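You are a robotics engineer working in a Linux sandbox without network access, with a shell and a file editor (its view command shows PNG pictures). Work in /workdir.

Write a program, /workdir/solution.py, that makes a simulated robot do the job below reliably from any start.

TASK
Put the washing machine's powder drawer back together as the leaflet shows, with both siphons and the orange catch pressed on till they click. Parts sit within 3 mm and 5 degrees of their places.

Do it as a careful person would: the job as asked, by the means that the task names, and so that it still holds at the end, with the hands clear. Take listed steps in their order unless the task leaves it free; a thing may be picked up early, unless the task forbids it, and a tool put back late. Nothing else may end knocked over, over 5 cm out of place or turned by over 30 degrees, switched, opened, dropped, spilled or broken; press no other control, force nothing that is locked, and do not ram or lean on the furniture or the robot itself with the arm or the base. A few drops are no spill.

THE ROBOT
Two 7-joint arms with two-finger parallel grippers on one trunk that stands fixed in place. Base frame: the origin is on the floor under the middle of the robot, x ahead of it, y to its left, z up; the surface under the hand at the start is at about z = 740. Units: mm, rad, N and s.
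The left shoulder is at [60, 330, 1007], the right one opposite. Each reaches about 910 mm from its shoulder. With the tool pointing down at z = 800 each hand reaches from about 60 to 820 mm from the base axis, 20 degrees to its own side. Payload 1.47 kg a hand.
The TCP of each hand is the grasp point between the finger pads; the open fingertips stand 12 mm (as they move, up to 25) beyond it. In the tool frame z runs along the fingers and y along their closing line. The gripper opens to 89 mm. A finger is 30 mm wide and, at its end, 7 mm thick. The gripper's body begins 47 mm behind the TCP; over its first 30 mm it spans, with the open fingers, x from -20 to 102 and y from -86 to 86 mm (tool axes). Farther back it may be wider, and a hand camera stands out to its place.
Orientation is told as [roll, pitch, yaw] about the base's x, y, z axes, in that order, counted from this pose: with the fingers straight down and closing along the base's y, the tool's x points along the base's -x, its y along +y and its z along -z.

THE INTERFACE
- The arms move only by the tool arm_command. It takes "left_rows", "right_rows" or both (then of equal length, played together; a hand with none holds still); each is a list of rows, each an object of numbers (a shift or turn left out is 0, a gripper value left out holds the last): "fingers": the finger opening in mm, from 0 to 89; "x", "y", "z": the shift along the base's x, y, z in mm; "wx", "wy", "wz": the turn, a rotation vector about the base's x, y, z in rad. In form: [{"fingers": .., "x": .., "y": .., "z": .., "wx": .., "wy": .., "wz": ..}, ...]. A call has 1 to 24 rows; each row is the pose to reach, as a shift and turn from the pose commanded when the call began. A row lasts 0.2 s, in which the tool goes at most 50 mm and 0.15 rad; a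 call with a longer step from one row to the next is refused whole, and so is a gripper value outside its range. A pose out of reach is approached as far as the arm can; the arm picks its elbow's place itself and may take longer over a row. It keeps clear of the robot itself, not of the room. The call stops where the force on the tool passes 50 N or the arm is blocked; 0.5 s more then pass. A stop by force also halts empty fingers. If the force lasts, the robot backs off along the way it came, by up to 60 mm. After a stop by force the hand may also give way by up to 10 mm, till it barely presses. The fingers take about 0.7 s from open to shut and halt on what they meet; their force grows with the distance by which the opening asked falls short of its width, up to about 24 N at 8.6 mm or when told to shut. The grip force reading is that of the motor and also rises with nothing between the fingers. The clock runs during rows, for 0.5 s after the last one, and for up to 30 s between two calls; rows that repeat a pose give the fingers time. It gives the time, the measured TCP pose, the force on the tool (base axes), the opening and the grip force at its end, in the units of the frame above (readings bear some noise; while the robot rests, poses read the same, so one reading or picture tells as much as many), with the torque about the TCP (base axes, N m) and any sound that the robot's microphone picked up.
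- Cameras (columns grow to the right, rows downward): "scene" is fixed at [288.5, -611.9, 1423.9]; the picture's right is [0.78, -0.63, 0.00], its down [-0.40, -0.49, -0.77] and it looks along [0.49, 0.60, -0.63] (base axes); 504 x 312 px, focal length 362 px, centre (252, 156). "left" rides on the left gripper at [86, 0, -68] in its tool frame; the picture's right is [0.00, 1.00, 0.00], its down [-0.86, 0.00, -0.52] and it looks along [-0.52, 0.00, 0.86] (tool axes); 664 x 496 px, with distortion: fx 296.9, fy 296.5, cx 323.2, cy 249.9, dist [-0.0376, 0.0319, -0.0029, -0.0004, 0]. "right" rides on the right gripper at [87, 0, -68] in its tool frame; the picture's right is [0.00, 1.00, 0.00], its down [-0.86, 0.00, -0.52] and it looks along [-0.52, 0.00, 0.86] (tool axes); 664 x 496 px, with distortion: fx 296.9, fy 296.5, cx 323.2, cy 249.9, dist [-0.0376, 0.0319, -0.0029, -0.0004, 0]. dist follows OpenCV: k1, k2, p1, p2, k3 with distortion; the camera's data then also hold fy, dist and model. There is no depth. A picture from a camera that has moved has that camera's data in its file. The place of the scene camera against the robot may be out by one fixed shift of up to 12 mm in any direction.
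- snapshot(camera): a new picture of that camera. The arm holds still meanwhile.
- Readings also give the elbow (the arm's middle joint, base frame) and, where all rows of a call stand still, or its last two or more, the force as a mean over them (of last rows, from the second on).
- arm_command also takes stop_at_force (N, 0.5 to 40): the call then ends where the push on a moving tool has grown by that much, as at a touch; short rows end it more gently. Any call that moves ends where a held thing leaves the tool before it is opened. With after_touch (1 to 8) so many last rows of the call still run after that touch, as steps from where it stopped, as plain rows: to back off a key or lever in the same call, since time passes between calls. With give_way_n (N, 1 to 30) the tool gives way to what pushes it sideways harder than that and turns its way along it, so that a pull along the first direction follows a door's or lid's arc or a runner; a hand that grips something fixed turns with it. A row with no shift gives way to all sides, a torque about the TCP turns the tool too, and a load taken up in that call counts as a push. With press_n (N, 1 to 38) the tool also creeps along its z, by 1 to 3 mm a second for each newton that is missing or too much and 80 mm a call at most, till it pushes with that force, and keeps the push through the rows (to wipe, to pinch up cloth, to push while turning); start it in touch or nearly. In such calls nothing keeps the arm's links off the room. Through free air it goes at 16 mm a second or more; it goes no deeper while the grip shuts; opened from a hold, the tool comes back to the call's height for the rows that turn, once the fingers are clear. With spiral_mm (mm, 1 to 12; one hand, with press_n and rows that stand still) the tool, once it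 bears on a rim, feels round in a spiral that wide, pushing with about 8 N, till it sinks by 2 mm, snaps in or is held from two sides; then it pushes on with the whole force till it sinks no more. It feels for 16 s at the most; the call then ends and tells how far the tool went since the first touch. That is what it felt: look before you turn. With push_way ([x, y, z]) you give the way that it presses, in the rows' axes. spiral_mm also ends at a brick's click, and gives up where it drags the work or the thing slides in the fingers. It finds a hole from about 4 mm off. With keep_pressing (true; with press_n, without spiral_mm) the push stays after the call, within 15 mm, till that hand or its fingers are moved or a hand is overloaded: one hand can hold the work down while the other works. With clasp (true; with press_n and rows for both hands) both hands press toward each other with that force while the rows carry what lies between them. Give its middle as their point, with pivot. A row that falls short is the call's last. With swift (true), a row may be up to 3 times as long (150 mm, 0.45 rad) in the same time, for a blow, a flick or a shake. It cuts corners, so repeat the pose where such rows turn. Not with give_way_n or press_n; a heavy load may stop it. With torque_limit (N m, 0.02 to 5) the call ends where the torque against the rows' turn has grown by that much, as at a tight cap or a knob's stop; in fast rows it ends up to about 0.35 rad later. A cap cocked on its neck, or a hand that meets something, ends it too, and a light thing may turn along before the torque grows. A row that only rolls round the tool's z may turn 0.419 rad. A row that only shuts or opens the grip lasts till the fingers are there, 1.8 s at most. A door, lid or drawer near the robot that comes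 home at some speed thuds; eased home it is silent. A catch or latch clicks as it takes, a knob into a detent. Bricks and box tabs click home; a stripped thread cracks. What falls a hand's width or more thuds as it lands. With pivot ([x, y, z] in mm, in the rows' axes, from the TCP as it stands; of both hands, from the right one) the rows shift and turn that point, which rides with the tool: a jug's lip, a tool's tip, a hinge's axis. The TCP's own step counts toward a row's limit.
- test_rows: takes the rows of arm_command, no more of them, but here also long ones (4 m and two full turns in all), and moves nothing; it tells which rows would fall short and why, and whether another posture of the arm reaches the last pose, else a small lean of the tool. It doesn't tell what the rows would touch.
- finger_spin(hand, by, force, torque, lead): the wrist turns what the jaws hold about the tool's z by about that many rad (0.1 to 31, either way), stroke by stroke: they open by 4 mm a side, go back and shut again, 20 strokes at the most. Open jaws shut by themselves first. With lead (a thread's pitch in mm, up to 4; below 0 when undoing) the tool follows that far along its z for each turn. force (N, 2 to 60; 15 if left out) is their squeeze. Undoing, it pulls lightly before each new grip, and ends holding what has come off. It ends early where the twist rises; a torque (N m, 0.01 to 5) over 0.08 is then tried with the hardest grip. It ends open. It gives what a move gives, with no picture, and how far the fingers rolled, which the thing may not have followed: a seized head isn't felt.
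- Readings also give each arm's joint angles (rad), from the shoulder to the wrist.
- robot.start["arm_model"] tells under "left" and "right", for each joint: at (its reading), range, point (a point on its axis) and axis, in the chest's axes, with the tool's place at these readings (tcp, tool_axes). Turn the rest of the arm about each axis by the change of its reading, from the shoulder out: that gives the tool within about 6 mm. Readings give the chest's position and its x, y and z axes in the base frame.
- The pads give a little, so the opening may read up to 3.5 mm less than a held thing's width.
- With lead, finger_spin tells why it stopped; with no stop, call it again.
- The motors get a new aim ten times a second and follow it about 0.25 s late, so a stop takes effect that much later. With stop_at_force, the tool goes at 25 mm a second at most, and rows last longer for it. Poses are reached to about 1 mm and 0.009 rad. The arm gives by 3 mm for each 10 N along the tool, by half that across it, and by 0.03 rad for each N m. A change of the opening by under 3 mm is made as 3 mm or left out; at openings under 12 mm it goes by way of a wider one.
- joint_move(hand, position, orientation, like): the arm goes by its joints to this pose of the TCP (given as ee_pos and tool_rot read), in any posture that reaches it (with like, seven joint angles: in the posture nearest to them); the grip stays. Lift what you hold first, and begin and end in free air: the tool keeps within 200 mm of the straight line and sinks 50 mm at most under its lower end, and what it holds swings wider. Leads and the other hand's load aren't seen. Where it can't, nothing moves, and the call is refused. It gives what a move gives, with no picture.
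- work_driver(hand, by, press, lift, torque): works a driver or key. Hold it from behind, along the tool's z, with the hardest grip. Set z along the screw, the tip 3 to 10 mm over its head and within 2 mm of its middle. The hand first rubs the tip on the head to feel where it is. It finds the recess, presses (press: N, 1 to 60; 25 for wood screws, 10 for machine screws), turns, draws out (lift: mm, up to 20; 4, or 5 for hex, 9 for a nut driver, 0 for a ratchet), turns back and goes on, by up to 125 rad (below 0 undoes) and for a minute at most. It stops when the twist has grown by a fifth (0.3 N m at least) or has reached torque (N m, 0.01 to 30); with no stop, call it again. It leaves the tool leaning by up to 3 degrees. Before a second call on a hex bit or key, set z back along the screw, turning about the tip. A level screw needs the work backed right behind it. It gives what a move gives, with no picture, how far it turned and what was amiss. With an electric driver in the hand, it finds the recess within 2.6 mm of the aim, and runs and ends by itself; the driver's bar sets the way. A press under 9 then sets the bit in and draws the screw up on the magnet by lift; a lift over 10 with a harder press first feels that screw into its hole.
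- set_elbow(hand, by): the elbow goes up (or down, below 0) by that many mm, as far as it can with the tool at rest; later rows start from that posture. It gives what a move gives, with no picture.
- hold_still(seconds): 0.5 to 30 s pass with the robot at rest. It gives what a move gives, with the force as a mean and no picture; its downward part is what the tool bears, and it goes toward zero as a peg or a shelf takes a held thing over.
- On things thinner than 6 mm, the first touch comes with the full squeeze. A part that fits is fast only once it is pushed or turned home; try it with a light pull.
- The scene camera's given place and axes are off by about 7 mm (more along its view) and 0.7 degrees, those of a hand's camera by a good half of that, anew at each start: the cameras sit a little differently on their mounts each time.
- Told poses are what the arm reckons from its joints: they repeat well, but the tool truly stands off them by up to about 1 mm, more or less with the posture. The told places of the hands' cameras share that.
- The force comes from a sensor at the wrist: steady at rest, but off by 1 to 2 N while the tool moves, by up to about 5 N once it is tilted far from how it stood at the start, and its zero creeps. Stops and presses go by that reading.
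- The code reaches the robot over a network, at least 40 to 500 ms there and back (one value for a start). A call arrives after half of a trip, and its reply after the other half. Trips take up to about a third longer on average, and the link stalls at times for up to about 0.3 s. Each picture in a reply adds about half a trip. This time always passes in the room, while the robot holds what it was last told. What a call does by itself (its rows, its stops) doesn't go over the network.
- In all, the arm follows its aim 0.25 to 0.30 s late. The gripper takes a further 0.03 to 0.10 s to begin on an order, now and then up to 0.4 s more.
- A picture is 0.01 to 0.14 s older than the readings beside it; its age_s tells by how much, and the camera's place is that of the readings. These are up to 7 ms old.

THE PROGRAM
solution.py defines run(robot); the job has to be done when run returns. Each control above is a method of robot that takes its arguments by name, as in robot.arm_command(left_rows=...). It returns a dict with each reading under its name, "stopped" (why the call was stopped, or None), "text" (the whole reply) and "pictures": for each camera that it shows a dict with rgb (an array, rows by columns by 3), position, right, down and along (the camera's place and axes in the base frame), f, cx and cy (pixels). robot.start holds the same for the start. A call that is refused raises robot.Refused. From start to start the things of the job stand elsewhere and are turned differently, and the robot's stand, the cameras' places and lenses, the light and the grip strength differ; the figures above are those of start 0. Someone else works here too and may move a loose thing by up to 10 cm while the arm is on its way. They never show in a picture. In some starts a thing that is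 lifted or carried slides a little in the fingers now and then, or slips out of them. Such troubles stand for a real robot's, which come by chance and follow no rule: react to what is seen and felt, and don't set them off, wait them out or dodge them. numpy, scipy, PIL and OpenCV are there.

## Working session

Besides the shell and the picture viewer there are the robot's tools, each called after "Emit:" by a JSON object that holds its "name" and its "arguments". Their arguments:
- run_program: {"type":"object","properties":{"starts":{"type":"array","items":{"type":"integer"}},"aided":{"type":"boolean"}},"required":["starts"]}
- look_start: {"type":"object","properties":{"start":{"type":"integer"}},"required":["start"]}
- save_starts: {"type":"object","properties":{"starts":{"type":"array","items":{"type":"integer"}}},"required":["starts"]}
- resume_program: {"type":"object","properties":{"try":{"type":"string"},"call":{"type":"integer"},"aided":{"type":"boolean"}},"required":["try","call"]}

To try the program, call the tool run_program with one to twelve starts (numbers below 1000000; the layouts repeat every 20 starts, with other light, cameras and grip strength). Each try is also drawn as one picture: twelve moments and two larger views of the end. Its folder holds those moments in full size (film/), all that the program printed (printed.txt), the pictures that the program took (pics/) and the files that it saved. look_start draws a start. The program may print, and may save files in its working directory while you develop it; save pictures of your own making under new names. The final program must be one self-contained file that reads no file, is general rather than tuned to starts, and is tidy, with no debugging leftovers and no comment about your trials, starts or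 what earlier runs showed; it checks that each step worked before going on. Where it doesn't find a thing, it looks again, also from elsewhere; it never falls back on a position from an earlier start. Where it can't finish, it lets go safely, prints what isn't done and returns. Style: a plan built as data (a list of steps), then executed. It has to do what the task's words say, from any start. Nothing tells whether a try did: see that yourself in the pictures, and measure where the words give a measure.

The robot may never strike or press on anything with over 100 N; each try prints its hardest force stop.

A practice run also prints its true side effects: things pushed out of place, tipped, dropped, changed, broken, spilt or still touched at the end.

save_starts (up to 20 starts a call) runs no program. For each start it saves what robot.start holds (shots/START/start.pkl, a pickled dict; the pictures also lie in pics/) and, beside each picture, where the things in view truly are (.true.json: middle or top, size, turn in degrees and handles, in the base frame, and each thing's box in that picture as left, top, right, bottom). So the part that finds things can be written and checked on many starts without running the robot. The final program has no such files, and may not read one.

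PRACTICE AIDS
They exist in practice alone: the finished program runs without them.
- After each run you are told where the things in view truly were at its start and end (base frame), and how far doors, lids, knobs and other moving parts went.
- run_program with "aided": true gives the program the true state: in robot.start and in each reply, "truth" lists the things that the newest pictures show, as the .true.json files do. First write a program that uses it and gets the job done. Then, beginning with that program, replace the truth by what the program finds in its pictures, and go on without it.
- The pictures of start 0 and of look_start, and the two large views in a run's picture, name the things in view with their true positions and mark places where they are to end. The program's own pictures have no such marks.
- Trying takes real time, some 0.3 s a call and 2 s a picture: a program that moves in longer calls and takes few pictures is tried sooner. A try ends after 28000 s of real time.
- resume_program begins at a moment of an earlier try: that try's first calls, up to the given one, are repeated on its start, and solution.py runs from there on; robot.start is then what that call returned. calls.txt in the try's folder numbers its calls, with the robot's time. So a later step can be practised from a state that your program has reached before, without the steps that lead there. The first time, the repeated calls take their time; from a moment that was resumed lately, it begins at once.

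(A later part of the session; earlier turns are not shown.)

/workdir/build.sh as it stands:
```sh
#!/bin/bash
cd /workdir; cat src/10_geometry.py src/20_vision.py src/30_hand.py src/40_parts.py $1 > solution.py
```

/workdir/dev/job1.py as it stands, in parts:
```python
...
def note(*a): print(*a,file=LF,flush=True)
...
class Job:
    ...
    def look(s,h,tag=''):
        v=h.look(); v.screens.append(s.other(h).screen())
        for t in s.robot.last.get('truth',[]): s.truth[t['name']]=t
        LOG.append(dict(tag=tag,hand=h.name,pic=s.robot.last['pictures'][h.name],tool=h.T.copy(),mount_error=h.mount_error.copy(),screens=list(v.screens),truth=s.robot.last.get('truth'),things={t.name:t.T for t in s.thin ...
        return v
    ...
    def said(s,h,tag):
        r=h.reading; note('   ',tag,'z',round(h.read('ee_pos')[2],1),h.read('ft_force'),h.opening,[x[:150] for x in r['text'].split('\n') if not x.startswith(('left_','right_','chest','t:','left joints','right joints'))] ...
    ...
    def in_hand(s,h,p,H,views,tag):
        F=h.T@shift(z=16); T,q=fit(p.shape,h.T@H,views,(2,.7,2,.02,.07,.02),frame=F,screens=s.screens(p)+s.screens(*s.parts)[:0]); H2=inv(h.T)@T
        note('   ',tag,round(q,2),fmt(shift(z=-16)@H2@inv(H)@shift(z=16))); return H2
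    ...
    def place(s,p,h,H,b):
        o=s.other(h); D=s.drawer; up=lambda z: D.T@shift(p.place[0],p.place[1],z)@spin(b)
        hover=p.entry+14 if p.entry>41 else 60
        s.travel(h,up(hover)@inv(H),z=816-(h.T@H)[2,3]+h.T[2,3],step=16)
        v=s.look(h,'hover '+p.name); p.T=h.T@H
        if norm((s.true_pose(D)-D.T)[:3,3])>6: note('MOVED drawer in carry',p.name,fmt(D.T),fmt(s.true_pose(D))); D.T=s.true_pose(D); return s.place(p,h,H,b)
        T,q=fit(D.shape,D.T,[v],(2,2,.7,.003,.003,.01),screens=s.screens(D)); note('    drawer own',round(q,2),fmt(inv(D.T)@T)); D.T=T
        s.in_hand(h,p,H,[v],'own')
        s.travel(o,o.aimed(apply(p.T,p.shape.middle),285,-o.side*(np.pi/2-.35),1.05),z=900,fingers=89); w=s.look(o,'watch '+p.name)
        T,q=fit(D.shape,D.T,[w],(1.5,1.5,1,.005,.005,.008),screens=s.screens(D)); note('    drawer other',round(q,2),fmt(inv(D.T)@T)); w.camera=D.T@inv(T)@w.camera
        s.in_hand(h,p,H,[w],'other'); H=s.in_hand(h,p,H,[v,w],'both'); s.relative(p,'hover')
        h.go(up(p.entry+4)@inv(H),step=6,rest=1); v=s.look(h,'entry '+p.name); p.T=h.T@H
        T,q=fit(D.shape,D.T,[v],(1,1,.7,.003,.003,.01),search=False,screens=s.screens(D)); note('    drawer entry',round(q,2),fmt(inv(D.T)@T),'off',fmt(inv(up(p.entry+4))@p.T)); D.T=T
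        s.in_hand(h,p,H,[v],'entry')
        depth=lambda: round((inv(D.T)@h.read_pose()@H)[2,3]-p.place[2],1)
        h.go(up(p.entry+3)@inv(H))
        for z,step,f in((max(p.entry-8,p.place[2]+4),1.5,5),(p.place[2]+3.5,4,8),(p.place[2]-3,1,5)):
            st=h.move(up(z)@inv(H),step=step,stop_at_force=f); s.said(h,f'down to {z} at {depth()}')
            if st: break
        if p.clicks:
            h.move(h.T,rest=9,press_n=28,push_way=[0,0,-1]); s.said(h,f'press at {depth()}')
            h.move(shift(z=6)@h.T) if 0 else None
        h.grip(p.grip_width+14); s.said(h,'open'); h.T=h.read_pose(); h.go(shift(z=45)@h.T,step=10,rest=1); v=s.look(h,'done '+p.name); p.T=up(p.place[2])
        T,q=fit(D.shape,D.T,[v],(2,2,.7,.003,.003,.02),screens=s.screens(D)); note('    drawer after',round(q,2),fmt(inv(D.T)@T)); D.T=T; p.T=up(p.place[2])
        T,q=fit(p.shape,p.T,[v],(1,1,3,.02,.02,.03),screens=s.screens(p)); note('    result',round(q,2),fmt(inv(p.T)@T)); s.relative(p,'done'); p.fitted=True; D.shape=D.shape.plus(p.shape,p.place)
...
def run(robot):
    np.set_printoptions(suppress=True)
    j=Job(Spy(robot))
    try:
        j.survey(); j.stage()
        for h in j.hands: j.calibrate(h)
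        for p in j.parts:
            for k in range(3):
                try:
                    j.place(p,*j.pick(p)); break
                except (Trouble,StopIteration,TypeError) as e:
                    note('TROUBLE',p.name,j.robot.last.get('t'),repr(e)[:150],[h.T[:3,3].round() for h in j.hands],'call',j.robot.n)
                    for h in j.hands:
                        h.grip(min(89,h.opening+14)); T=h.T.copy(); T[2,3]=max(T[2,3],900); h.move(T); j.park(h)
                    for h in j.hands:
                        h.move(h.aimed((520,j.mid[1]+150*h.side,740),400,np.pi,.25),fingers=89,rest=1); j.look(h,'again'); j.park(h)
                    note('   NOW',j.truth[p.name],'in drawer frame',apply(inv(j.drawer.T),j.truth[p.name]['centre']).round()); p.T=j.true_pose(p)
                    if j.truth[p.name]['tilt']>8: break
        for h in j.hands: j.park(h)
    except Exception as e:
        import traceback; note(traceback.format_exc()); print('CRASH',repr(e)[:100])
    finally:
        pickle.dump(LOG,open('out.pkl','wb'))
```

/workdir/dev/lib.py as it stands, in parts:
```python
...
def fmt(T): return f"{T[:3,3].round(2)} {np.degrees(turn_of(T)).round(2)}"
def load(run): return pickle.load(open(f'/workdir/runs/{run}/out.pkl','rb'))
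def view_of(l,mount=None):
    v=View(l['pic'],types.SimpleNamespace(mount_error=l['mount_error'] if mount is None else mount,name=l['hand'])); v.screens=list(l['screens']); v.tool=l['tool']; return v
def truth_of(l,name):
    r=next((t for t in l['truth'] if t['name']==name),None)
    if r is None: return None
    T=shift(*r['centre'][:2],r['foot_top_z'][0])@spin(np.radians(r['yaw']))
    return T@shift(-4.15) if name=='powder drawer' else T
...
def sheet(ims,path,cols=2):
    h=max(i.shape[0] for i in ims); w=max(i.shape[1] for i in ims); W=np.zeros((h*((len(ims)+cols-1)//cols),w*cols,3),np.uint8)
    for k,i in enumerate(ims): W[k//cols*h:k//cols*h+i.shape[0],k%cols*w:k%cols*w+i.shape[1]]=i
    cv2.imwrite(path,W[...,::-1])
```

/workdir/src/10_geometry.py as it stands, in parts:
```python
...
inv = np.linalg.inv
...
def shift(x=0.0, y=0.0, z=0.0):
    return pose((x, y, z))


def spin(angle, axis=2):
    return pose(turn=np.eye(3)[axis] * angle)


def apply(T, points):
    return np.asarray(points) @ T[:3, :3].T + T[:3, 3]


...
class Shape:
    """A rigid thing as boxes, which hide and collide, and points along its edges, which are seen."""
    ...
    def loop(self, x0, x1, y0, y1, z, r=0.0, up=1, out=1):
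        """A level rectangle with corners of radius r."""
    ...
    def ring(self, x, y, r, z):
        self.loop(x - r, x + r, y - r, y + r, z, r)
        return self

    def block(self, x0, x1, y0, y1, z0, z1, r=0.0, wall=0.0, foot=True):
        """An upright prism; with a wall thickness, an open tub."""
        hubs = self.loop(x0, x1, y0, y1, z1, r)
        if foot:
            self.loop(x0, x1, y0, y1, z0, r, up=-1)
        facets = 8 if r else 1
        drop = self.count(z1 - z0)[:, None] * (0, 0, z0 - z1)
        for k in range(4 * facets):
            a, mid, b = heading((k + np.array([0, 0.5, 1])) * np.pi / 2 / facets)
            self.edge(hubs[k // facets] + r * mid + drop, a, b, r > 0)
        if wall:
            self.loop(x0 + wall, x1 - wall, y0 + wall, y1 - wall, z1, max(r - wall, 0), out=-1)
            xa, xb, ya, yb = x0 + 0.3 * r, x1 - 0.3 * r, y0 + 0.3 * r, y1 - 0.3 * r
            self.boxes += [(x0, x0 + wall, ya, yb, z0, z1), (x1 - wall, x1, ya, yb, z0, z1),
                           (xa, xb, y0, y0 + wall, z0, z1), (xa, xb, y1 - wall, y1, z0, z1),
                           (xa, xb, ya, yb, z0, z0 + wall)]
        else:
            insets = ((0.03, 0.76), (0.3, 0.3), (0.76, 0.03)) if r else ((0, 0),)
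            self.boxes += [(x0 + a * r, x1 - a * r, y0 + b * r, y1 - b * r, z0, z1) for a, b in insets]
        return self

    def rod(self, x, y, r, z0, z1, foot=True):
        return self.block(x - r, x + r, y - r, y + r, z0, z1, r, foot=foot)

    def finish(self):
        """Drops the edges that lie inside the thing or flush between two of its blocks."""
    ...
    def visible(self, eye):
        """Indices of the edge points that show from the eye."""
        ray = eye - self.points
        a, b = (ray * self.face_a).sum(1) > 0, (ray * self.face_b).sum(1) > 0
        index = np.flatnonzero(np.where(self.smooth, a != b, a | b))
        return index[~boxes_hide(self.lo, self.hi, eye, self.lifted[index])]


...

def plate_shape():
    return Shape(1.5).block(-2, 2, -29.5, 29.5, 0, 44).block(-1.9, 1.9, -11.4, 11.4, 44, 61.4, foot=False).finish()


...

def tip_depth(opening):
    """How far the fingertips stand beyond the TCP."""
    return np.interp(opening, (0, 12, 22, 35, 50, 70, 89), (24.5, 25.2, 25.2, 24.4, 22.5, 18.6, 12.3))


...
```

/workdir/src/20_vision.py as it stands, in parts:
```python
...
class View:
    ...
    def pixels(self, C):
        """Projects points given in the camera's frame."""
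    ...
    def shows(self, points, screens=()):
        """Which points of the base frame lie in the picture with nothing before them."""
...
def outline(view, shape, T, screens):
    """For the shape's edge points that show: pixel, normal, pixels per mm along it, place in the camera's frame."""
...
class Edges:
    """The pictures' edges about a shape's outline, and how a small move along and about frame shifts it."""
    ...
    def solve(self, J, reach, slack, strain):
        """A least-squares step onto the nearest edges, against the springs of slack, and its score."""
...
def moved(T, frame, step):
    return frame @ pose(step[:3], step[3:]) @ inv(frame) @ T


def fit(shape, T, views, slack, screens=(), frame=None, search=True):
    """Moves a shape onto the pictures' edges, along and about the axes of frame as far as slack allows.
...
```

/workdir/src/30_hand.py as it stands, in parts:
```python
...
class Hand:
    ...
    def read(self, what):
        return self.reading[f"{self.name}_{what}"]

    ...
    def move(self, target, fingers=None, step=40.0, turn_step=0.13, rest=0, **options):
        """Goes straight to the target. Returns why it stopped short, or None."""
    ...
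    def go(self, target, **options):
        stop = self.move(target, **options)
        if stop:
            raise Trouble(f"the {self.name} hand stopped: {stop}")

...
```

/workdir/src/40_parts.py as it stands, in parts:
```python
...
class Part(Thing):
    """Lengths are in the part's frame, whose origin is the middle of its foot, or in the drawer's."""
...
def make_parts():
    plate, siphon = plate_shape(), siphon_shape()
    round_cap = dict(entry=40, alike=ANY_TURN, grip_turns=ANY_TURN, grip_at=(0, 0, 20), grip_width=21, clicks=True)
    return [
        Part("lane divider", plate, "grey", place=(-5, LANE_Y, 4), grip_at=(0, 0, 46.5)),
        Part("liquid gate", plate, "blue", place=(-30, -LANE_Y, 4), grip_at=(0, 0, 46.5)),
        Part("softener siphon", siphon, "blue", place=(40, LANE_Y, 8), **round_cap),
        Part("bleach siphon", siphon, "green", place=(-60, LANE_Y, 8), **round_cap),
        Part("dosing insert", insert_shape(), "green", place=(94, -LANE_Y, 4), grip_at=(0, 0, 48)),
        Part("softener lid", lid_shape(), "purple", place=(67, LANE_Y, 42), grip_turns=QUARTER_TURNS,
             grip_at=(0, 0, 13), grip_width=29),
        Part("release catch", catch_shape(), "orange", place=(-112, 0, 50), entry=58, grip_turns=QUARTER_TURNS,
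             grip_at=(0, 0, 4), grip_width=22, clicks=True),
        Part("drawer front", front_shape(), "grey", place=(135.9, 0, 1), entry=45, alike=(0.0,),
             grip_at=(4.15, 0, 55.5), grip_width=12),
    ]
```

View /tmp/o.png

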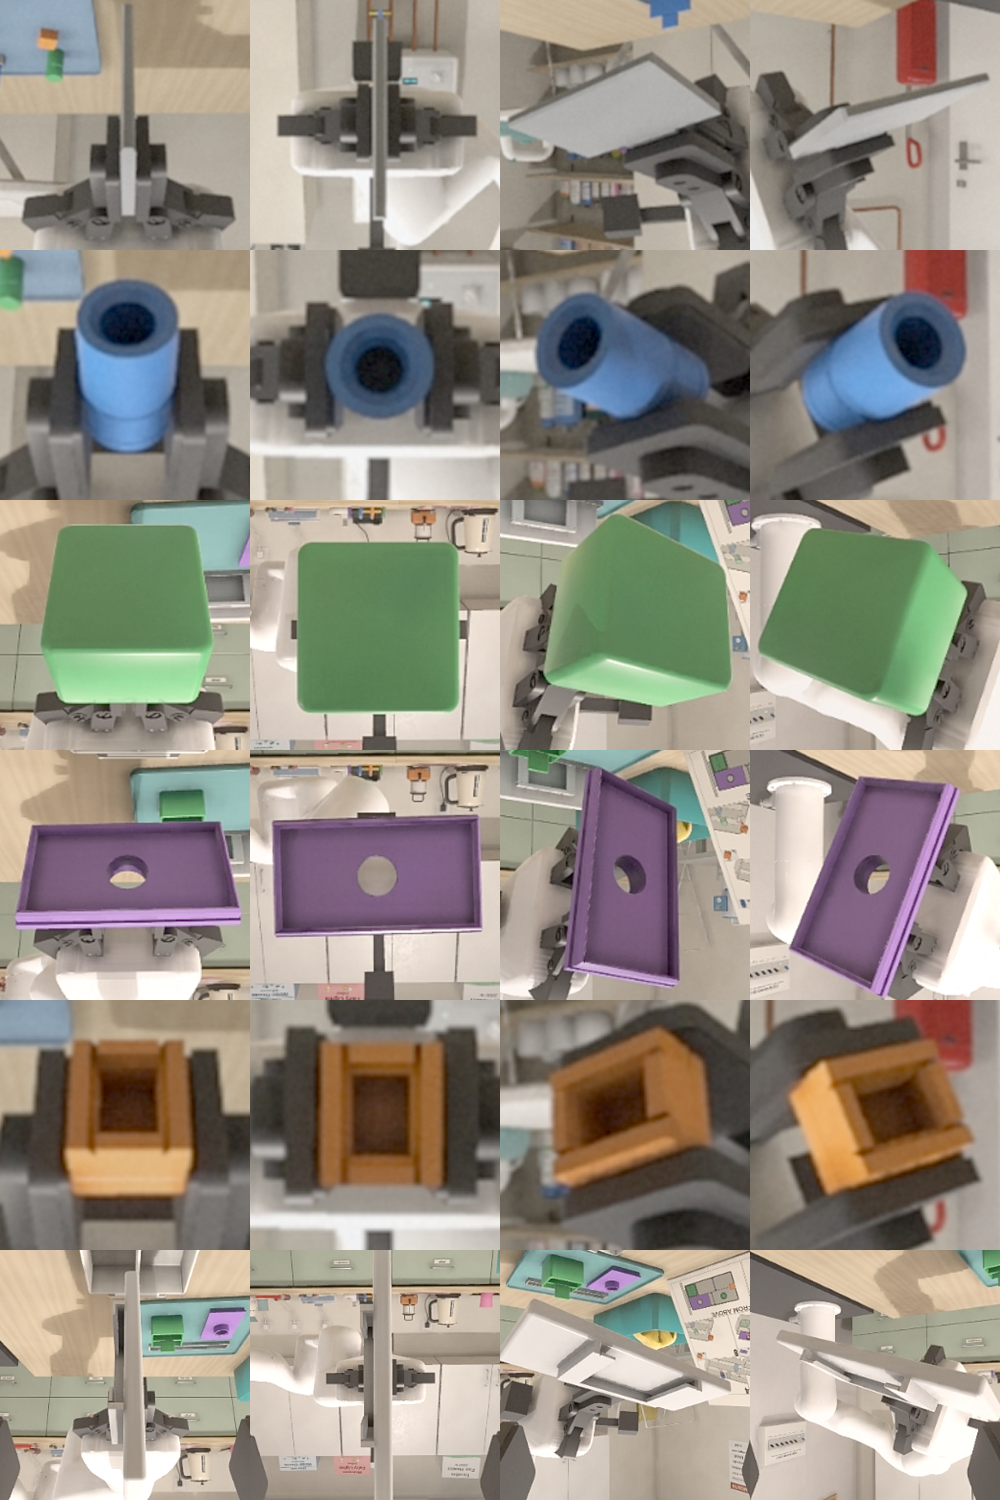

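```bash
cd /workdir; cat >> dev/lib.py <<'E'
def zoom(v,c,r,n=300,items=(),gamma=.7):
    C=apply(inv(v.camera),[c]); u=v.pixels(C)[0]; s=r*297/C[0,2]; k=n/(2*s)
    im=cv2.warpAffine(v.rgb,np.array([[k,0,n/2-k*u[0]],[0,k,n/2-k*u[1]]]),(n,n),flags=cv2.INTER_CUBIC); im=(255*(im/255.)**gamma).astype(np.uint8)
    for shape,T,col in items:
        M=inv(v.camera)@T; i=shape.visible(inv(M)[:3,3]); i=i[v.shows(apply(T,shape.lifted[i]))]
        for p in (v.pixels(apply(M,shape.points[i]))-u)*k+n/2: cv2.circle(im,(int(p[0]*16),int(p[1]*16)),10,col,-1,cv2.LINE_AA,4)
    return im
E
cat > /tmp/a.py <<'E'
exec(open('/workdir/dev/lib.py').read())
L=load('012_start25'); parts={p.name:p for p in make_parts()}
ims=[]
name='drawer front'; p=parts[name]
ls=[l for l in L if l['tag']=='inspect '+name]
vs=[view_of(l) for l in ls[4:]]; T,q=fit(p.shape,ls[4]['things'][name],vs,(2,2,2,.02,.02,.02)); print(q,fmt(inv(ls[4]['things'][name])@T))
for v in vs[:2]+vs[3:]: ims.append(zoom(v,apply(T,(0,0,30)),75,620,[(p.shape,T,(255,0,0))],1))
l=next(l for l in L if l['tag']=='see drawer front'); v=view_of(l); T,q=fit(p.shape,truth_of(l,name),[v],(2,2,1,.003,.003,.02)); ims.append(zoom(v,apply(T,(0,0,30)),85,620,[(p.shape,T,(255,0,0))],1))
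sheet(ims,'/tmp/o.png',2)
print([t for t in L[1]['truth']+L[3]['truth'] if t['name'] in('drawer leaflet','small washing tub','blue parts tray','teal parts tray','drawer front','softener lid')][:7])
E
python3 /tmp/a.py
```

```text
0.6544270121502914 [-0.35  0.41  1.56] [-0.08 -0.13 -0.24]
[{'name': 'softener lid', 'centre': [646.0, -207.0, 756.0], 'size': [110.0, 63.0, 24.0], 'yaw': -85.0, 'tilt': 0, 'foot_top_z': [744.0, 768.0]}, {'name': 'drawer front', 'centre': [604.0, -311.0, 780.0], 'size': [20.0, 170.0, 72.0], 'yaw': -85.0, 'tilt': 0, 'foot_top_z': [744.0, 816.0]}, {'name': 'drawer leaflet', 'centre': [856.0, 48.0, 873.0], 'size': [420.0, 193.0, 265.0], 'yaw': -95.0, 'tilt': 0, 'foot_top_z': [740.0, 1005.0]}, {'name': 'blue parts tray', 'centre': [615.0, 370.0, 749.0], 'size': [240.0, 220.0, 18.0], 'yaw': -90.0, 'tilt': 0, 'foot_top_z': [740.0, 758.0]}, {'name': 'teal parts tray', 'centre': [599.0, -246.0, 746.0], 'size': [240.0, 240.0, 12.0], 'yaw': -85.0, 'tilt': 0, 'foot_top_z': [740.0, 752.0]}, {'name': 'softener lid', 'centre': [646.0, -207.0, 756.0], 'size': [110.0, 63.0, 24.0], 'yaw': -85.0, 'tilt': 0, 'foot_top_z': [744.0, 768.0]}, {'name': 'drawer front', 'centre': [604.0, -311.0, 780.0], 'size': [20.0, 170.0, 72.0], 'yaw': -85.0, 'tilt': 0, 'foot_top_z': [744.0, 816.0]}]
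```

View /tmp/o.png

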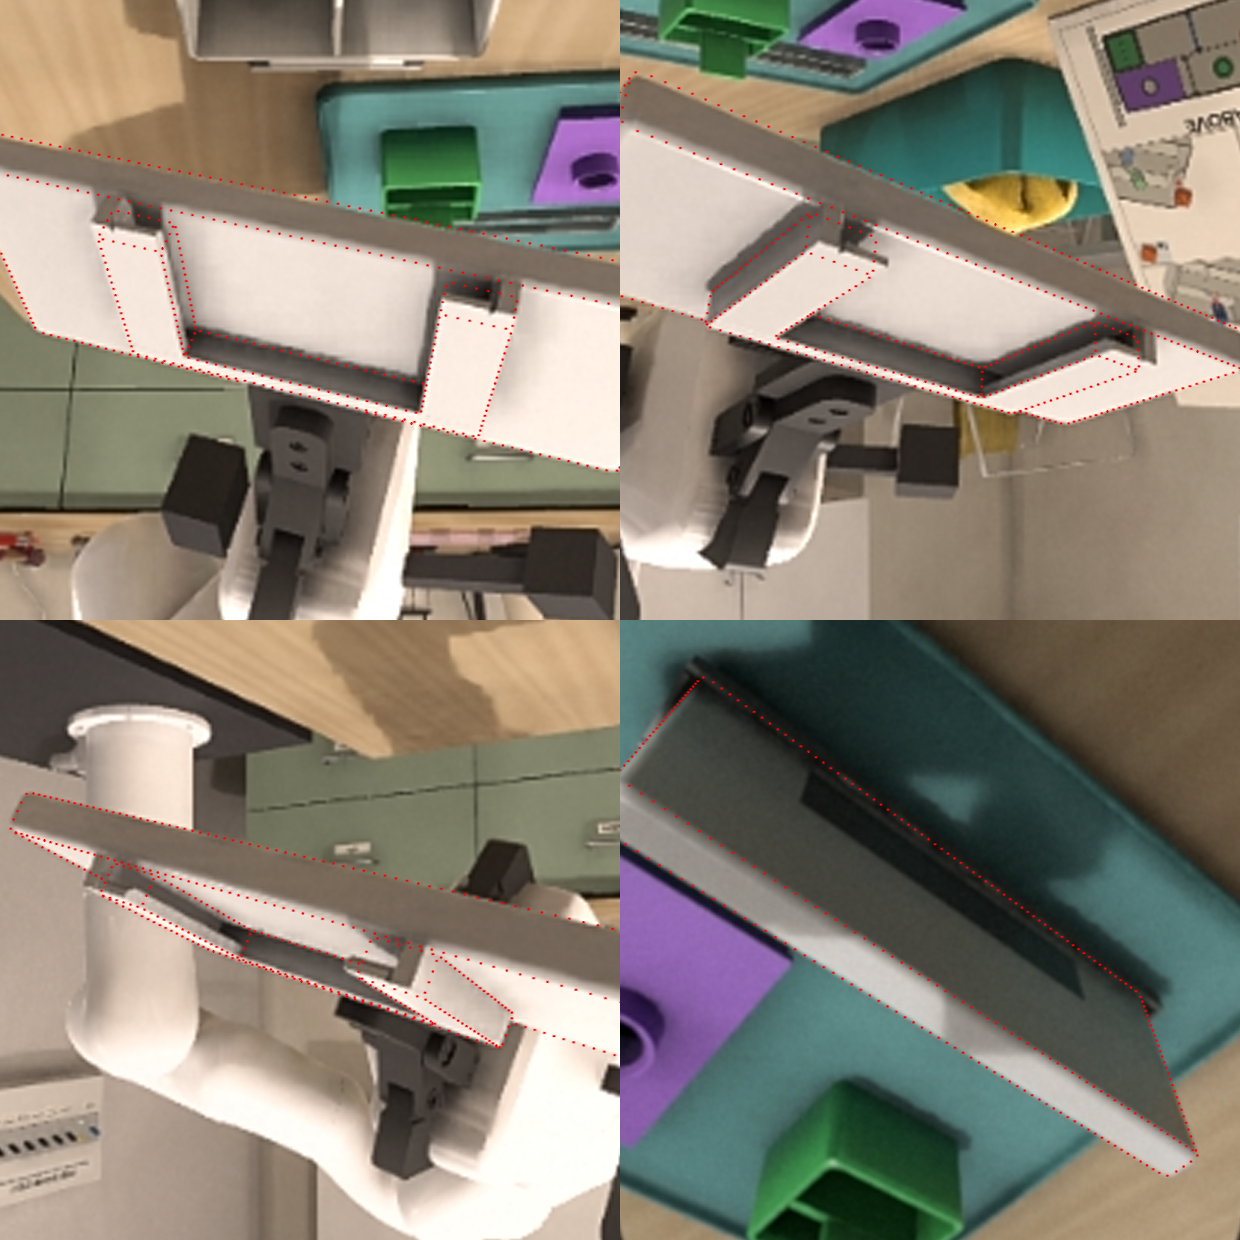

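```bash
cd /workdir; cat > /tmp/a.py <<'E'
exec(open('/workdir/dev/lib.py').read())
L=load('012_start25'); L2=load('011_start25'); parts={p.name:p for p in make_parts()}
ims=[]
for name,r in(('softener siphon',26),('release catch',21),('softener lid',45),('dosing insert',50)):
    p=parts[name]
    for LL,tag,k in((L,'see ',0),(L2,'watch ',0),(L,'inspect ',4)):
        l=[l for l in LL if l['tag']==tag+name][k]; v=view_of(l); T0=truth_of(l,name) if tag=='see ' else l['things'][name]
        T,q=fit(p.shape,T0,[v],(1.5,1.5,1,.003,.003,.02)); ims.append(zoom(v,apply(T,p.shape.middle+(25*(name=='softener lid'),0,0)),r,380,[(p.shape,T,(255,255,0))],.7))
sheet(ims,'/tmp/o.png',3)
E
python3 /tmp/a.py
```

```text
(no output)
```

View /tmp/o.png

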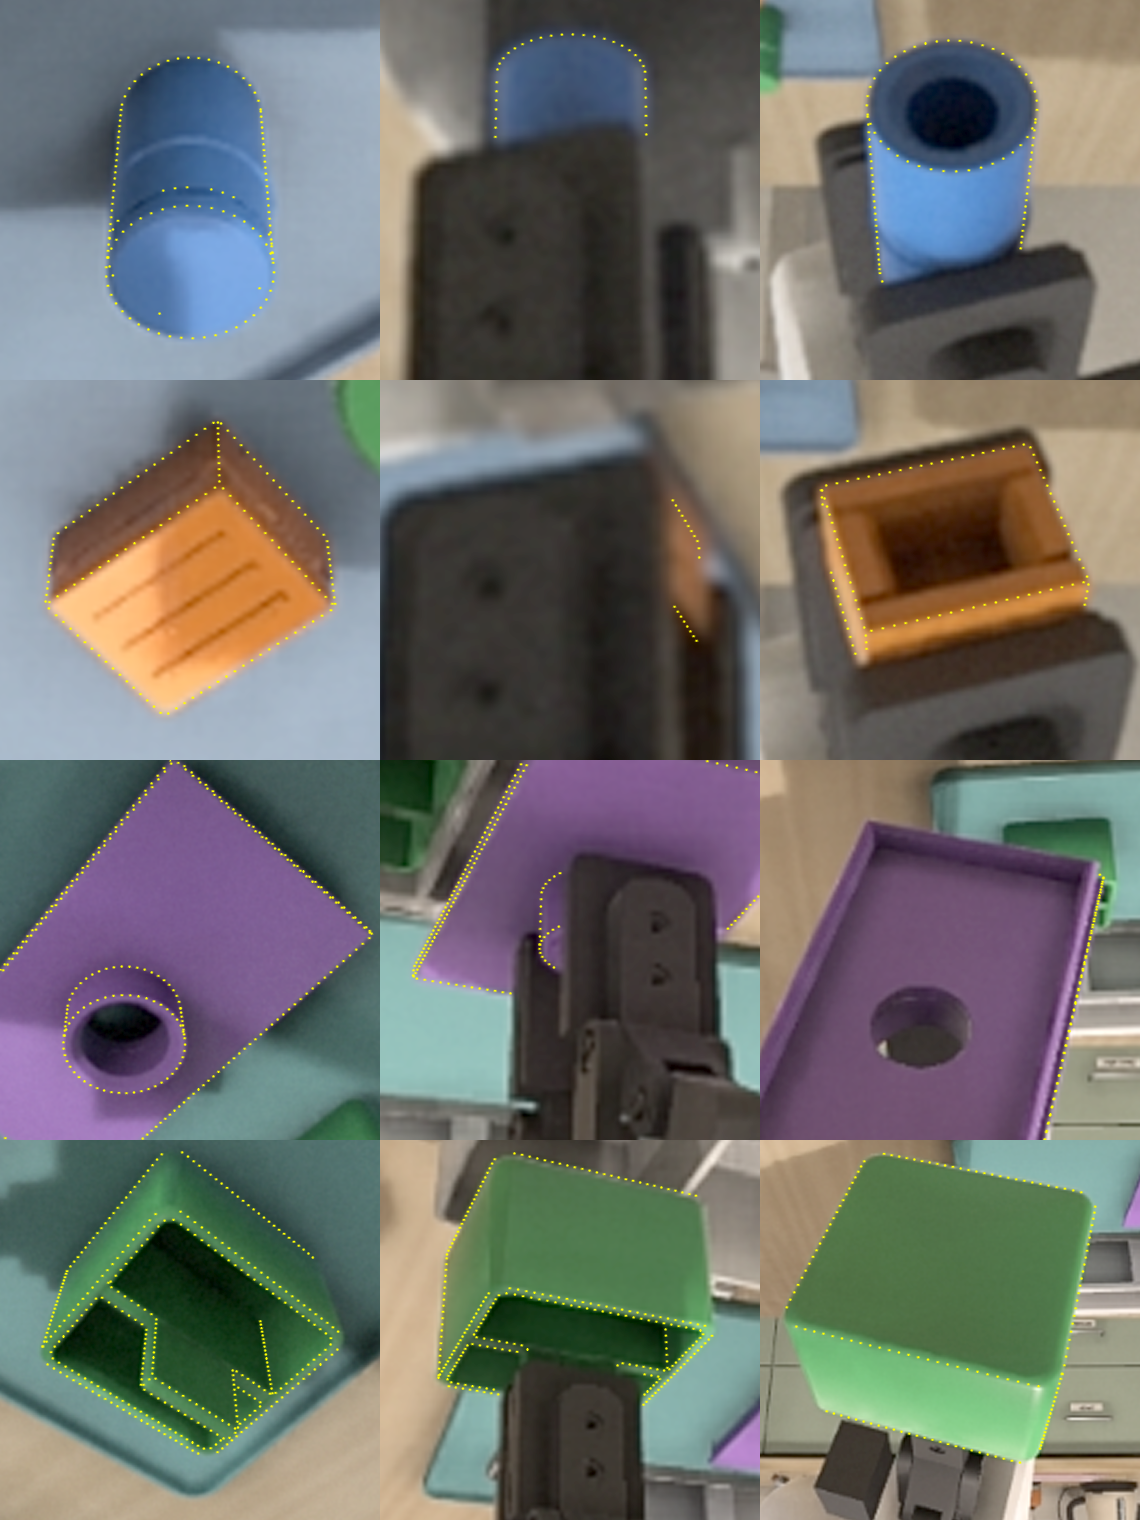

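```bash
cd /workdir; cat > dev/pfit.py <<'E'
exec(open('/workdir/dev/lib.py').read())
import glob,os
def pfit(build,th,groups,its=(2,1.5,1.2,1,.8,.8),sig=1.5):
    names=list(th); x=np.array([th[n] for n in names],float); x0=x.copy(); Ts=[g[0] for g in groups]; strain=[np.zeros(6) for g in groups]
    for reach in its:
        S=build(**dict(zip(names,x))); dP=[]
        for k in range(len(x)):
            y=x.copy(); y[k]+=1e-4; S2=build(**dict(zip(names,y))); assert S2.points.shape==S.points.shape,names[k]; dP.append((S2.points-S.points)/1e-4)
        dP=np.array(dP); H=np.eye(len(x))/sig**2; b=-(x-x0)/sig**2; keep=[]; sc=[]
        for gi,(_,views,slack,screens) in enumerate(groups):
            T=Ts[gi]; A=[];B=[];O=[];W=[]
            for v in views:
                uv,n,gain,C=outline(v,S,T,screens)
                if len(uv)<10: continue
                M=inv(v.camera)@T; P=apply(inv(M),C); 
                from scipy.spatial import cKDTree
                idx=cKDTree(S.points).query(P)[1]; g=gain@M[:3,:3]
                e=Edges(S,T,[v],T,6,screens); merit=np.minimum(e.sharpness,25)*np.exp(-.5*(e.offsets/reach)**2); nn=np.arange(e.count),merit.argmax(1)
                o,w=e.offsets[nn],e.weights[nn]*(merit[nn]>.3)
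                A.append(e.by_shape);B.append(np.einsum('kij,ij->ik',dP[:,idx],g));O.append(o);W.append(w/(1+(o/(.45*reach))**2)); sc.append(np.mean(np.sqrt(w)*np.exp(-.5*(o/.6)**2)))
            if not A: keep.append(None); continue
            A,B,O,W=np.vstack(A),np.vstack(B),np.concatenate(O),np.concatenate(W); sp=np.diag(np.array(slack,float)**-2)
            Haa=inv(A.T@(A*W[:,None])+sp); Hab=A.T@(B*W[:,None]); ba=A.T@(W*O)-sp@strain[gi]
            H+=B.T@(B*W[:,None])-Hab.T@Haa@Hab; b+=B.T@(W*O)-Hab.T@Haa@ba; keep.append((Haa,Hab,ba))
        dx=np.linalg.solve(H,b); x+=dx
        for gi,k in enumerate(keep):
            if k: st=k[0]@(k[2]-k[1]@dx); Ts[gi]=moved(Ts[gi],Ts[gi],st); strain[gi]+=st
    print(round(np.mean(sc),3),len(groups),' '.join(f'{n}={v:.2f}({e:.2f})' for n,v,e in zip(names,x,np.sqrt(np.diag(inv(H))))),'mean strain',np.mean(strain,0))
    return dict(zip(names,x))
RUNS={r:load(r) for r in('012_start25','011_start20','011_start25','011_start27','011_start28','011_start29','011_start30')}
def groups_for(name,S,held=True):
    G=[]
    for r,L in RUNS.items():
        for k,l in enumerate(L):
            if l['tag']=='see '+name and k+1<len(L) and L[k+1]['tag']=='above '+name and next(t for t in l['truth'] if t['name']==name)['foot_top_z'][0]==744:
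                vs=[view_of(l),view_of(L[k+1])]; sl=(2,2,.5,.002,.002,.02); T,q=fit(S,truth_of(l,name),vs,sl); G.append((T,vs,sl,()))
        ls=[l for l in L if l['tag']=='inspect '+name]
        for k in range(0,len(ls)*held,4):
            vs=[view_of(l) for l in ls[k:k+4]]; sl=(2,2,2,.02,.02,.02); T,q=fit(S,ls[k]['things'][name],vs,sl); G.append((T,vs,sl,()))
    return G
E
cat > /tmp/a.py <<'E'
exec(open('/workdir/dev/pfit.py').read())
def plate(t,w,h,tt,tw,H,z0): return Shape(1.5).block(-t,t,-w,w,z0,h).block(-tt,tt,-tw,tw,h,H,foot=False).finish()
th=dict(t=2,w=29.5,h=44,tt=1.9,tw=11.4,H=61.4,z0=0); pfit(plate,th,groups_for('lane divider',plate(**th)))
def gate(t,w,h,tt,tw,H,nw,nh): return Shape(1.5).block(-t,t,-w,w,nh,h).block(-t,t,-w,-nw,0,nh).block(-t,t,nw,w,0,nh).block(-tt,tt,-tw,tw,h,H,foot=False).finish()
th=dict(t=2,w=29.5,h=44,tt=1.9,tw=11.4,H=61.4,nw=12,nh=8); pfit(gate,th,groups_for('liquid gate',gate(**th)))
def ins(a,b,h,r,wall,mid,tw,H,z0):
    s=Shape(2).block(-a,a,-b,b,z0,h,r=r,wall=wall); return s.block(-mid,mid,-b+wall,b-wall,2.4,h,foot=False).block(-mid,mid,-tw,tw,h,H,foot=False).finish()
th=dict(a=27.35,b=29.25,h=39.7,r=4,wall=2.4,mid=1.9,tw=12.4,H=63.2,z0=.3); pfit(ins,th,groups_for('dosing insert',ins(**th)))
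def lid(a,b,z1,z2,r,H,ri,pa,pb,z0):
    s=Shape(2).block(-a,a,-b,b,z1,z2).rod(0,0,r,z2,H).block(-pa,pa,-pb,pb,z0,z1); s.loop(-ri,ri,-ri,ri,H,ri,out=-1); s.ring(0,0,ri,H+.01); return s.finish()
th=dict(a=54.85,b=31.35,z1=8,z2=10.9,r=14.5,H=24,ri=10.5,pa=53,pb=29,z0=0); pfit(lid,th,groups_for('softener lid',lid(**th)))
def cat(a,b,H,z0): return Shape(1.2).block(-a,a,-b,b,z0,H).finish()
th=dict(a=9.95,b=11.95,H=13.5,z0=0); pfit(cat,th,groups_for('release catch',cat(**th)))
def sip(r,H,z0,z1,z2): return Shape(1.5).rod(0,0,r,z0,z1).rod(0,0,r,z1,z2,foot=False).rod(0,0,r,z2,H,foot=False).finish()
def sip(r,H,z0,z1,z2):
    s=Shape(1.5).rod(0,0,r,z0,H); s.ring(0,0,r+.35,z1).ring(0,0,r+.35,z2); return s.finish()
th=dict(r=10.5,H=37.5,z0=.2,z1=19,z2=34); pfit(sip,th,groups_for('softener siphon',sip(**th))+groups_for('bleach siphon',sip(**th)))
def fr(x0,x1,w,z0,H,xb,cw,ci,c0,c1,c2):
    s=Shape(2.5).block(x0,x1,-w,w,z0,H,r=1.5).block(xb,x0,-cw,cw,c1,c2); return s.block(xb,x0,-cw,-ci,c0,c1).block(xb,x0,ci,cw,c0,c1).finish()
th=dict(x0=-1.7,x1=10,w=84.6,z0=.5,H=71.2,xb=-10.3,cw=46,ci=31,c0=3.5,c1=48.6,c2=53.4); pfit(fr,th,groups_for('drawer front',fr(**th)))
E
time python3 /tmp/a.py
```

```text
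0.735 9 t=2.10(0.01) w=29.53(0.03) h=43.98(0.20) tt=1.91(0.02) tw=11.33(0.05) H=61.39(0.20) z0=0.67(0.24) mean strain [ 0.01  0.01 -0.12 -0.    0.    0.  ]
0.729 9 t=2.08(0.01) w=29.50(0.03) h=43.63(0.13) tt=1.86(0.02) tw=11.26(0.05) H=61.25(0.14) nw=11.92(0.07) nh=7.31(0.12) mean strain [ 0.03  0.02  0.32 -0.   -0.    0.  ]
0.745 9 a=27.48(0.02) b=29.17(0.03) h=39.69(0.19) r=4.29(0.19) wall=2.47(0.03) mid=2.05(0.02) tw=12.39(0.06) H=63.02(0.20) z0=1.03(0.22) mean strain [ 0.02  0.05 -0.11 -0.   -0.   -0.  ]
0.724 9 a=54.90(0.03) b=31.53(0.02) z1=7.98(0.21) z2=10.71(0.19) r=14.50(0.02) H=24.02(0.19) ri=10.50(1.50) pa=53.31(0.04) pb=28.83(0.03) z0=-0.14(0.20) mean strain [ 0.   -0.02  0.02  0.   -0.   -0.  ]
0.81 9 a=10.06(0.02) b=11.97(0.03) H=13.45(0.20) z0=-0.05(0.21) mean strain [ 0.03  0.02  0.01 -0.    0.   -0.  ]
0.724 15 r=10.50(0.01) H=37.41(0.15) z0=0.43(0.17) z1=21.75(0.17) z2=33.93(0.15) mean strain [-0.01 -0.01 -0.01 -0.   -0.    0.  ]
0.746 9 x0=-1.68(0.53) x1=9.98(0.53) w=84.70(0.04) z0=2.32(0.22) H=70.75(0.19) xb=-10.35(0.53) cw=46.01(0.06) ci=30.86(0.08) c0=2.72(0.28) c1=49.04(0.26) c2=54.70(0.23) mean strain [-0.01 -0.04 -0.2   0.    0.   -0.  ]
real	0m13.492s
user	0m18.068s
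sys	0m1.139s
```

```bash
cd /workdir; python3 - <<'E'
s=open('src/10_geometry.py').read()
a=s.index("def plate_shape"); b=s.index("def tip_depth")
s=s[:a]+'''def plate_shape(notch=0.0):
    s = Shape(1.5).block(-2.05, 2.05, -29.5, 29.5, 0.4 + notch, 43.8).block(-1.9, 1.9, -11.3, 11.3, 43.8, 61.4, foot=False)
    if notch:
        s.block(-2.05, 2.05, -29.5, -12, 0.4, 0.4 + notch).block(-2.05, 2.05, 12, 29.5, 0.4, 0.4 + notch)
    return s.finish()


def siphon_shape():
    return Shape(1.5).rod(0, 0, 10.5, 0.3, 37.5).ring(0, 0, 10.6, 34).hole(5.2, 5.2, 5.2, 0.25, -1).finish()


def insert_shape():
    s = Shape(2).block(-27.45, 27.45, -29.2, 29.2, 0.9, 39.7, r=4.3, wall=2.45)
    return s.block(-2, 2, -26.75, 26.75, 3.35, 39.7, foot=False).block(-2, 2, -12.4, 12.4, 39.7, 63.1, foot=False).finish()


def lid_shape():
    s = Shape(2).block(-54.9, 54.9, -31.5, 31.5, 8, 10.8).rod(0, 0, 14.5, 10.8, 24).hole(11, 11, 11, 24, 1)
    return s.block(-53.3, 53.3, -28.85, 28.85, 0, 8).finish()


def catch_shape():
    return Shape(1.2).block(-10.05, 10.05, -12, 12, 0, 13.5).hole(5.5, 7.5, 0, 0, -1).finish()


def front_shape():
    s = Shape(2.5).block(-1.7, 10, -84.7, 84.7, 1.8, 70.8, r=1.5).block(-10.35, -1.7, -46, 46, 49, 54.6)
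    return s.block(-10.35, -1.7, -46, -30.9, 2.7, 49).block(-10.35, -1.7, 30.9, 46, 2.7, 49).finish()


'''+s[b:]
s=s.replace('''    def block(self,''','''    def hole(self, x, y, r, z, up):
        """The mouth of a hole about the z axis."""
        self.loop(-x, x, -y, y, z + up * 0.35, r, up)
        return self

    def block(self,''')
open('src/10_geometry.py','w').write(s)
s=open('src/40_parts.py').read()
s=s.replace('Part("liquid gate", plate,','Part("liquid gate", plate_shape(notch=7.2),')
open('src/40_parts.py','w').write(s)

s=open('dev/job1.py').read()
s=s.replace("""        h.go(up(p.entry+3)@inv(H))
""","""        E={'dosing insert':50,'softener lid':50,'drawer front':50}[p.name]
        def again():
            nonlocal H
            h.go(up(E+5)@inv(H),rest=1); v=s.look(h,'exp'); p.T=h.T@H
            T,q=fit(D.shape,D.T,[v],(1,1,.3,.002,.002,.01),search=False,screens=s.screens(D)); m=inv(D.T)@T; D.T=T; return m[:2,3].round(1)
        def at(dx,dy,z): return D.T@shift(p.place[0]+dx,p.place[1]+dy,z)@spin(b)@inv(H)
        for ax in(0,1):
            for d in(0,.5,-.5,1,-1,1.5,-1.5,2.2,-2.2,3,-3):
                if p.name=='softener lid' and(ax==0 or abs(d)<1): continue
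                dx,dy=(d,0) if ax==0 else(0,d)
                h.go(at(dx,dy,E+3),rest=1); st=h.move(at(dx,dy,E-6),step=1.5,stop_at_force=4); z=depth()+p.place[2]
                h.go(shift(z=E+4-z)@h.T,step=4); note('EXP',p.name,dx,dy,'STOP' if st else 'in',round(z,1),'drawer moved',again())
        for dx,dy in((2,0),(0,-2),(-1.5,1.5)):
            h.go(at(dx,dy,E+3),rest=1); st=h.move(at(dx,dy,E-3),step=1.5,stop_at_force=3); t=h.reading['t']
            h.move(h.T,rest=3,press_n=10,spiral_mm=4,push_way=[0,0,-1]); s.said(h,f'EXP spiral {dx} {dy} at {depth()} took {h.reading["t"]-t}'); note(h.reading['text'][-600:])
            h.go(shift(z=E+4-depth()-p.place[2])@h.T,step=4); note('EXP drawer moved',again()); s.in_hand(h,p,H,[s.look(h)],'after spiral')
        h.go(up(E+3)@inv(H))
""")
s=s.replace("for p in j.parts:\n            for k","for p in j.parts[4:6]+j.parts[7:]:\n            for k").replace("h.go(up(p.entry+4)@inv(H),step=6,rest=1)","h.go(up(54)@inv(H),step=6,rest=1)")
open('dev/exp2.py','w').write(s)
E
./build.sh dev/exp2.py
```

```text
(no output)
```

Emit:
{"name": "run_program", "arguments": {"starts": [27], "aided": true}}

```text
start 27: the program ran to its end; ended at 674 s after 473 calls; force stops 0; side effects: none; picture: runs/013_start27/film.png
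truly, at the start (base frame, mm): powder drawer middle [557.0, -30.0, 769.0], turned 146.0 degrees; liquid gate middle [639.0, 351.0, 775.0], turned -79.0 degrees; lane divider middle [653.0, 282.0, 775.0], turned -79.0 degrees; dosing insert middle [543.0, -286.0, 776.0], turned -95.0 degrees; softener lid middle [646.0, -304.0, 756.0], turned -95.0 degrees; drawer front middle [588.0, -400.0, 780.0], turned -95.0 degrees; softener siphon middle [666.0, 213.0, 763.0], turned -79.0 degrees; bleach siphon middle [543.0, 322.0, 763.0], turned -79.0 degrees; release catch middle [528.0, 264.0, 751.0], turned -166.0 degrees; teal parts tray middle [594.0, -335.0, 746.0], turned -95.0 degrees; blue parts tray middle [609.0, 273.0, 749.0], turned -79.0 degrees
truly, at the end (base frame, mm): powder drawer middle [489.0, -4.0, 769.0], turned -94.0 degrees; liquid gate middle [639.0, 351.0, 775.0], turned -79.0 degrees; lane divider middle [653.0, 282.0, 775.0], turned -79.0 degrees; dosing insert middle [454.0, -85.0, 793.0], turned -85.0 degrees; softener lid middle [503.0, -64.0, 775.0], turned -92.0 degrees; drawer front middle [479.0, -152.0, 776.0], turned -94.0 degrees; softener siphon middle [666.0, 213.0, 763.0], turned -79.0 degrees; bleach siphon middle [543.0, 322.0, 763.0], turned -79.0 degrees; release catch middle [528.0, 264.0, 751.0], turned -166.0 degrees; teal parts tray middle [593.0, -335.0, 746.0], turned -95.0 degrees; blue parts tray middle [609.0, 273.0, 749.0], turned -79.0 degrees; yellow t-shirt middle [883.0, -455.0, 776.0], its own corners (two of the hem, then the upper outer ends) [[804.0, -460.0, 745.0], [876.0, -452.0, 745.0], [933.0, -554.0, 745.0], [828.0, -379.0, 745.0]], the middle of its top edge [967.0, -478.0, 749.0], 21% lying open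; small washing tub middle [880.0, -465.0, 785.0], turned -90.0 degrees; drawer leaflet middle [903.0, -88.0, 873.0], turned -88.0 degrees
```

```bash
cd /workdir; grep -E "EXP|after spiral|TROUBLE|!!|both|drawer entry" runs/013_start27/log.txt | sed -e 's/EXP //; s/drawer moved/dm/; s/dosing //; s/softener //; s/drawer front/front/' | cut -c1-250
```

```text
    both 0.68 [ 0.26 -0.27 -0.32] [ 0.21 -0.25 -0.33]
    drawer entry 0.7 [0.14 0.1  0.15] [ 0.04  0.05 -0.01] off [ 0.01  0.05 -0.55] [0.17 0.05 0.03]
insert 0 0 in 44.0 dm [-0.1 -0.1]
insert 0.5 0 in 43.5 dm [-0.1 -0. ]
insert -0.5 0 in 43.5 dm [0.1 0.1]
insert 1 0 STOP 50.3 dm [ 0.2 -0.1]
insert -1 0 in 43.9 dm [-0.2 -0.1]
insert 1.5 0 STOP 50.5 dm [0.1 0.4]
insert -1.5 0 in 43.9 dm [-0.  -0.3]
insert 2.2 0 STOP 50.2 dm [ 0. -0.]
insert -2.2 0 in 43.6 dm [-0.1  0.1]
insert 3 0 STOP 50.1 dm [ 0.2 -0.2]
insert -3 0 in 43.7 dm [-0.  0.]
insert 0 0 STOP 50.0 dm [-0.2  0. ]
insert 0 0.5 STOP 50.0 dm [0.2 0.3]
insert 0 -0.5 STOP 50.4 dm [ 0.1 -0.2]
insert 0 1 STOP 50.3 dm [-0.2  0.2]
insert 0 -1 STOP 50.1 dm [ 0.1 -0.5]
insert 0 1.5 STOP 50.4 dm [-0.  -0.1]
insert 0 -1.5 STOP 50.3 dm [0.1 0.2]
insert 0 2.2 STOP 50.7 dm [-0.1 -0.4]
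insert 0 -2.2 STOP 50.2 dm [-0.   0.2]
insert 0 3 STOP 50.3 dm [-0.  -0.2]
insert 0 -3 STOP 50.8 dm [0.2 0.1]
    spiral 2 0 at 17.5 took 12.900000000000006 z 833.3 [-0.1, -0.2, 0.4] 3.9 ['the right tool went since the first touch: [0.4, 4.0, -28.1]', 'stopped in row 4 (right hand): it sank and bears again, or is held from two sides; the commanded pose is no
dm [-0.7  0.7]
    after spiral 0.79 [-0.06  0.1  -0.42] [-0.01 -0.1   0.09]
    spiral 0 -2 at 1.3 took 7.100000000000023 z 816.2 [0.1, -0.4, 0.4] 3.9 ['the right tool went since the first touch: [3.1, 0.0, -45.9]', 'stopped in row 4 (right hand): it sank and bears again, or is held from two sides; the commanded pose is now 
dm [-0.8  0.4]
    after spiral 0.8 [-0.06  0.1  -0.42] [-0.15 -0.24  0.06]
    spiral -1.5 1.5 at 1.6 took 9.5 z 815.8 [0.1, -0.4, 0.5] 3.9 ['the right tool went since the first touch: [-1.9, -3.4, -18.0]', 'stopped in row 4 (right hand): it sank and bears again, or is held from two sides; the commanded pose is now the meas
dm [-0.6 -0.4]
    after spiral 0.79 [-0.05  0.07 -0.52] [-0.23 -0.22  0.01]
    both 0.61 [-0.55  0.39  0.11] [-0.05 -0.29 -0.02]
    drawer entry 0.38 [-0.24 -0.28  0.33] [0.1  0.01 0.39] off [ 0.37 -0.3  -0.47] [-0.16  0.22  0.19]
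lid 0 1 STOP 50.0 dm [-0.3  0. ]
lid 0 -1 STOP 49.7 dm [ 0.4 -0.5]
lid 0 1.5 STOP 49.4 dm [-0.2 -0.9]
lid 0 -1.5 STOP 49.3 dm [ 0.  -0.9]
lid 0 2.2 STOP 49.7 dm [-0.3 -0.5]
lid 0 -2.2 STOP 49.4 dm [ 0.2 -0.6]
lid 0 3 STOP 49.6 dm [ 0.1 -0.9]
lid 0 -3 STOP 49.2 dm [ 0.4 -0.3]
    spiral 2 0 at 6.2 took 17.19999999999999 z 825.0 [0.7, 1.8, 6.2] 28.1 ['the right tool went since the first touch: [0.4, 0.3, -0.6]']
dm [0.4 0. ]
    after spiral 0.67 [-0.08  0.06 -0.22] [-0.01  1.24  0.15]
    spiral 0 -2 at 6.3 took 17.100000000000023 z 825.2 [0.1, 2.0, 6.7] 28.1 ['the right tool went since the first touch: [1.4, 0.0, 0.0]']
dm [-0.  -0.1]
    after spiral 0.66 [-0.1   0.06 -0.21] [0.   1.25 0.15]
    spiral -1.5 1.5 at 6.5 took 17.19999999999999 z 825.1 [0.4, 1.7, 6.7] 28.1 ['the right tool went since the first touch: [0.7, 0.9, -0.2]']
dm [-0.5 -0.1]
    after spiral 0.67 [-0.09  0.08 -0.21] [0.04 1.26 0.19]
    both 0.67 [-1.37  0.08 -0.89] [-0.05 -0.69  0.17]
    drawer entry 0.29 [ 0.07  0.26 -0.07] [ 0.05  0.   -0.15] off [0.77 0.3  4.98] [ 0.03 -0.26  0.03]
front 0 0 STOP 50.2 dm [ 0.4 -0. ]
front 0.5 0 STOP 50.1 dm [ 0.1 -0. ]
front -0.5 0 STOP 50.4 dm [0.3 0.1]
front 1 0 STOP 49.9 dm [0.2 0.1]
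front -1 0 STOP 50.1 dm [0.2 0.2]
front 1.5 0 STOP 50.1 dm [0.5 0.2]
front -1.5 0 STOP 49.8 dm [0.6 0.3]
front 2.2 0 STOP 49.5 dm [-0.1  0.2]
front -2.2 0 STOP 49.4 dm [0.4 0.1]
front 3 0 in 43.5 dm [ 0.2 -0.1]
front -3 0 STOP 48.9 dm [ 0.2 -0.1]
front 0 0 STOP 48.8 dm [ 0.3 -0.1]
front 0 0.5 STOP 48.7 dm [0.6 0.5]
front 0 -0.5 STOP 48.5 dm [0.3 0. ]
front 0 1 STOP 48.4 dm [-0.2  0. ]
front 0 -1 STOP 48.3 dm [0.5 0.1]
front 0 1.5 STOP 48.3 dm [-0.   0.1]
front 0 -1.5 STOP 48.2 dm [ 0.  -0.1]
front 0 2.2 STOP 47.8 dm [0.2 0.1]
front 0 -2.2 STOP 48.1 dm [-0.1 -0.1]
front 0 3 STOP 48.6 dm [0.  0.1]
front 0 -3 STOP 48.2 dm [ 0.2 -0.1]
    spiral 2 0 at -3.4 took 20.0 z 819.6 [0.0, 1.9, 5.1] 11.5 ['the right tool went since the first touch: [0.4, 0.0, -2.2]']
dm [-0.3 -0. ]
    after spiral 0.78 [1.34 0.18 0.52] [ 0.53 -1.42 -0.08]
    spiral 0 -2 at -3.4 took 20.299999999999955 z 819.4 [0.7, -0.2, 6.8] 11.5 ['the right tool went since the first touch: [1.3, -0.7, -0.3]']
dm [0.1 0.1]
    after spiral 0.82 [1.4  0.18 0.42] [ 0.55 -1.19 -0.07]
    spiral -1.5 1.5 at -3.6 took 20.200000000000045 z 819.5 [-1.5, 0.1, 7.4] 11.5 ['the right tool went since the first touch: [1.1, 0.2, -0.2]']
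dm [-0.2 -0.4]
    after spiral 0.81 [0.41 0.23 0.8 ] [ 0.55 -0.15 -0.17]
```

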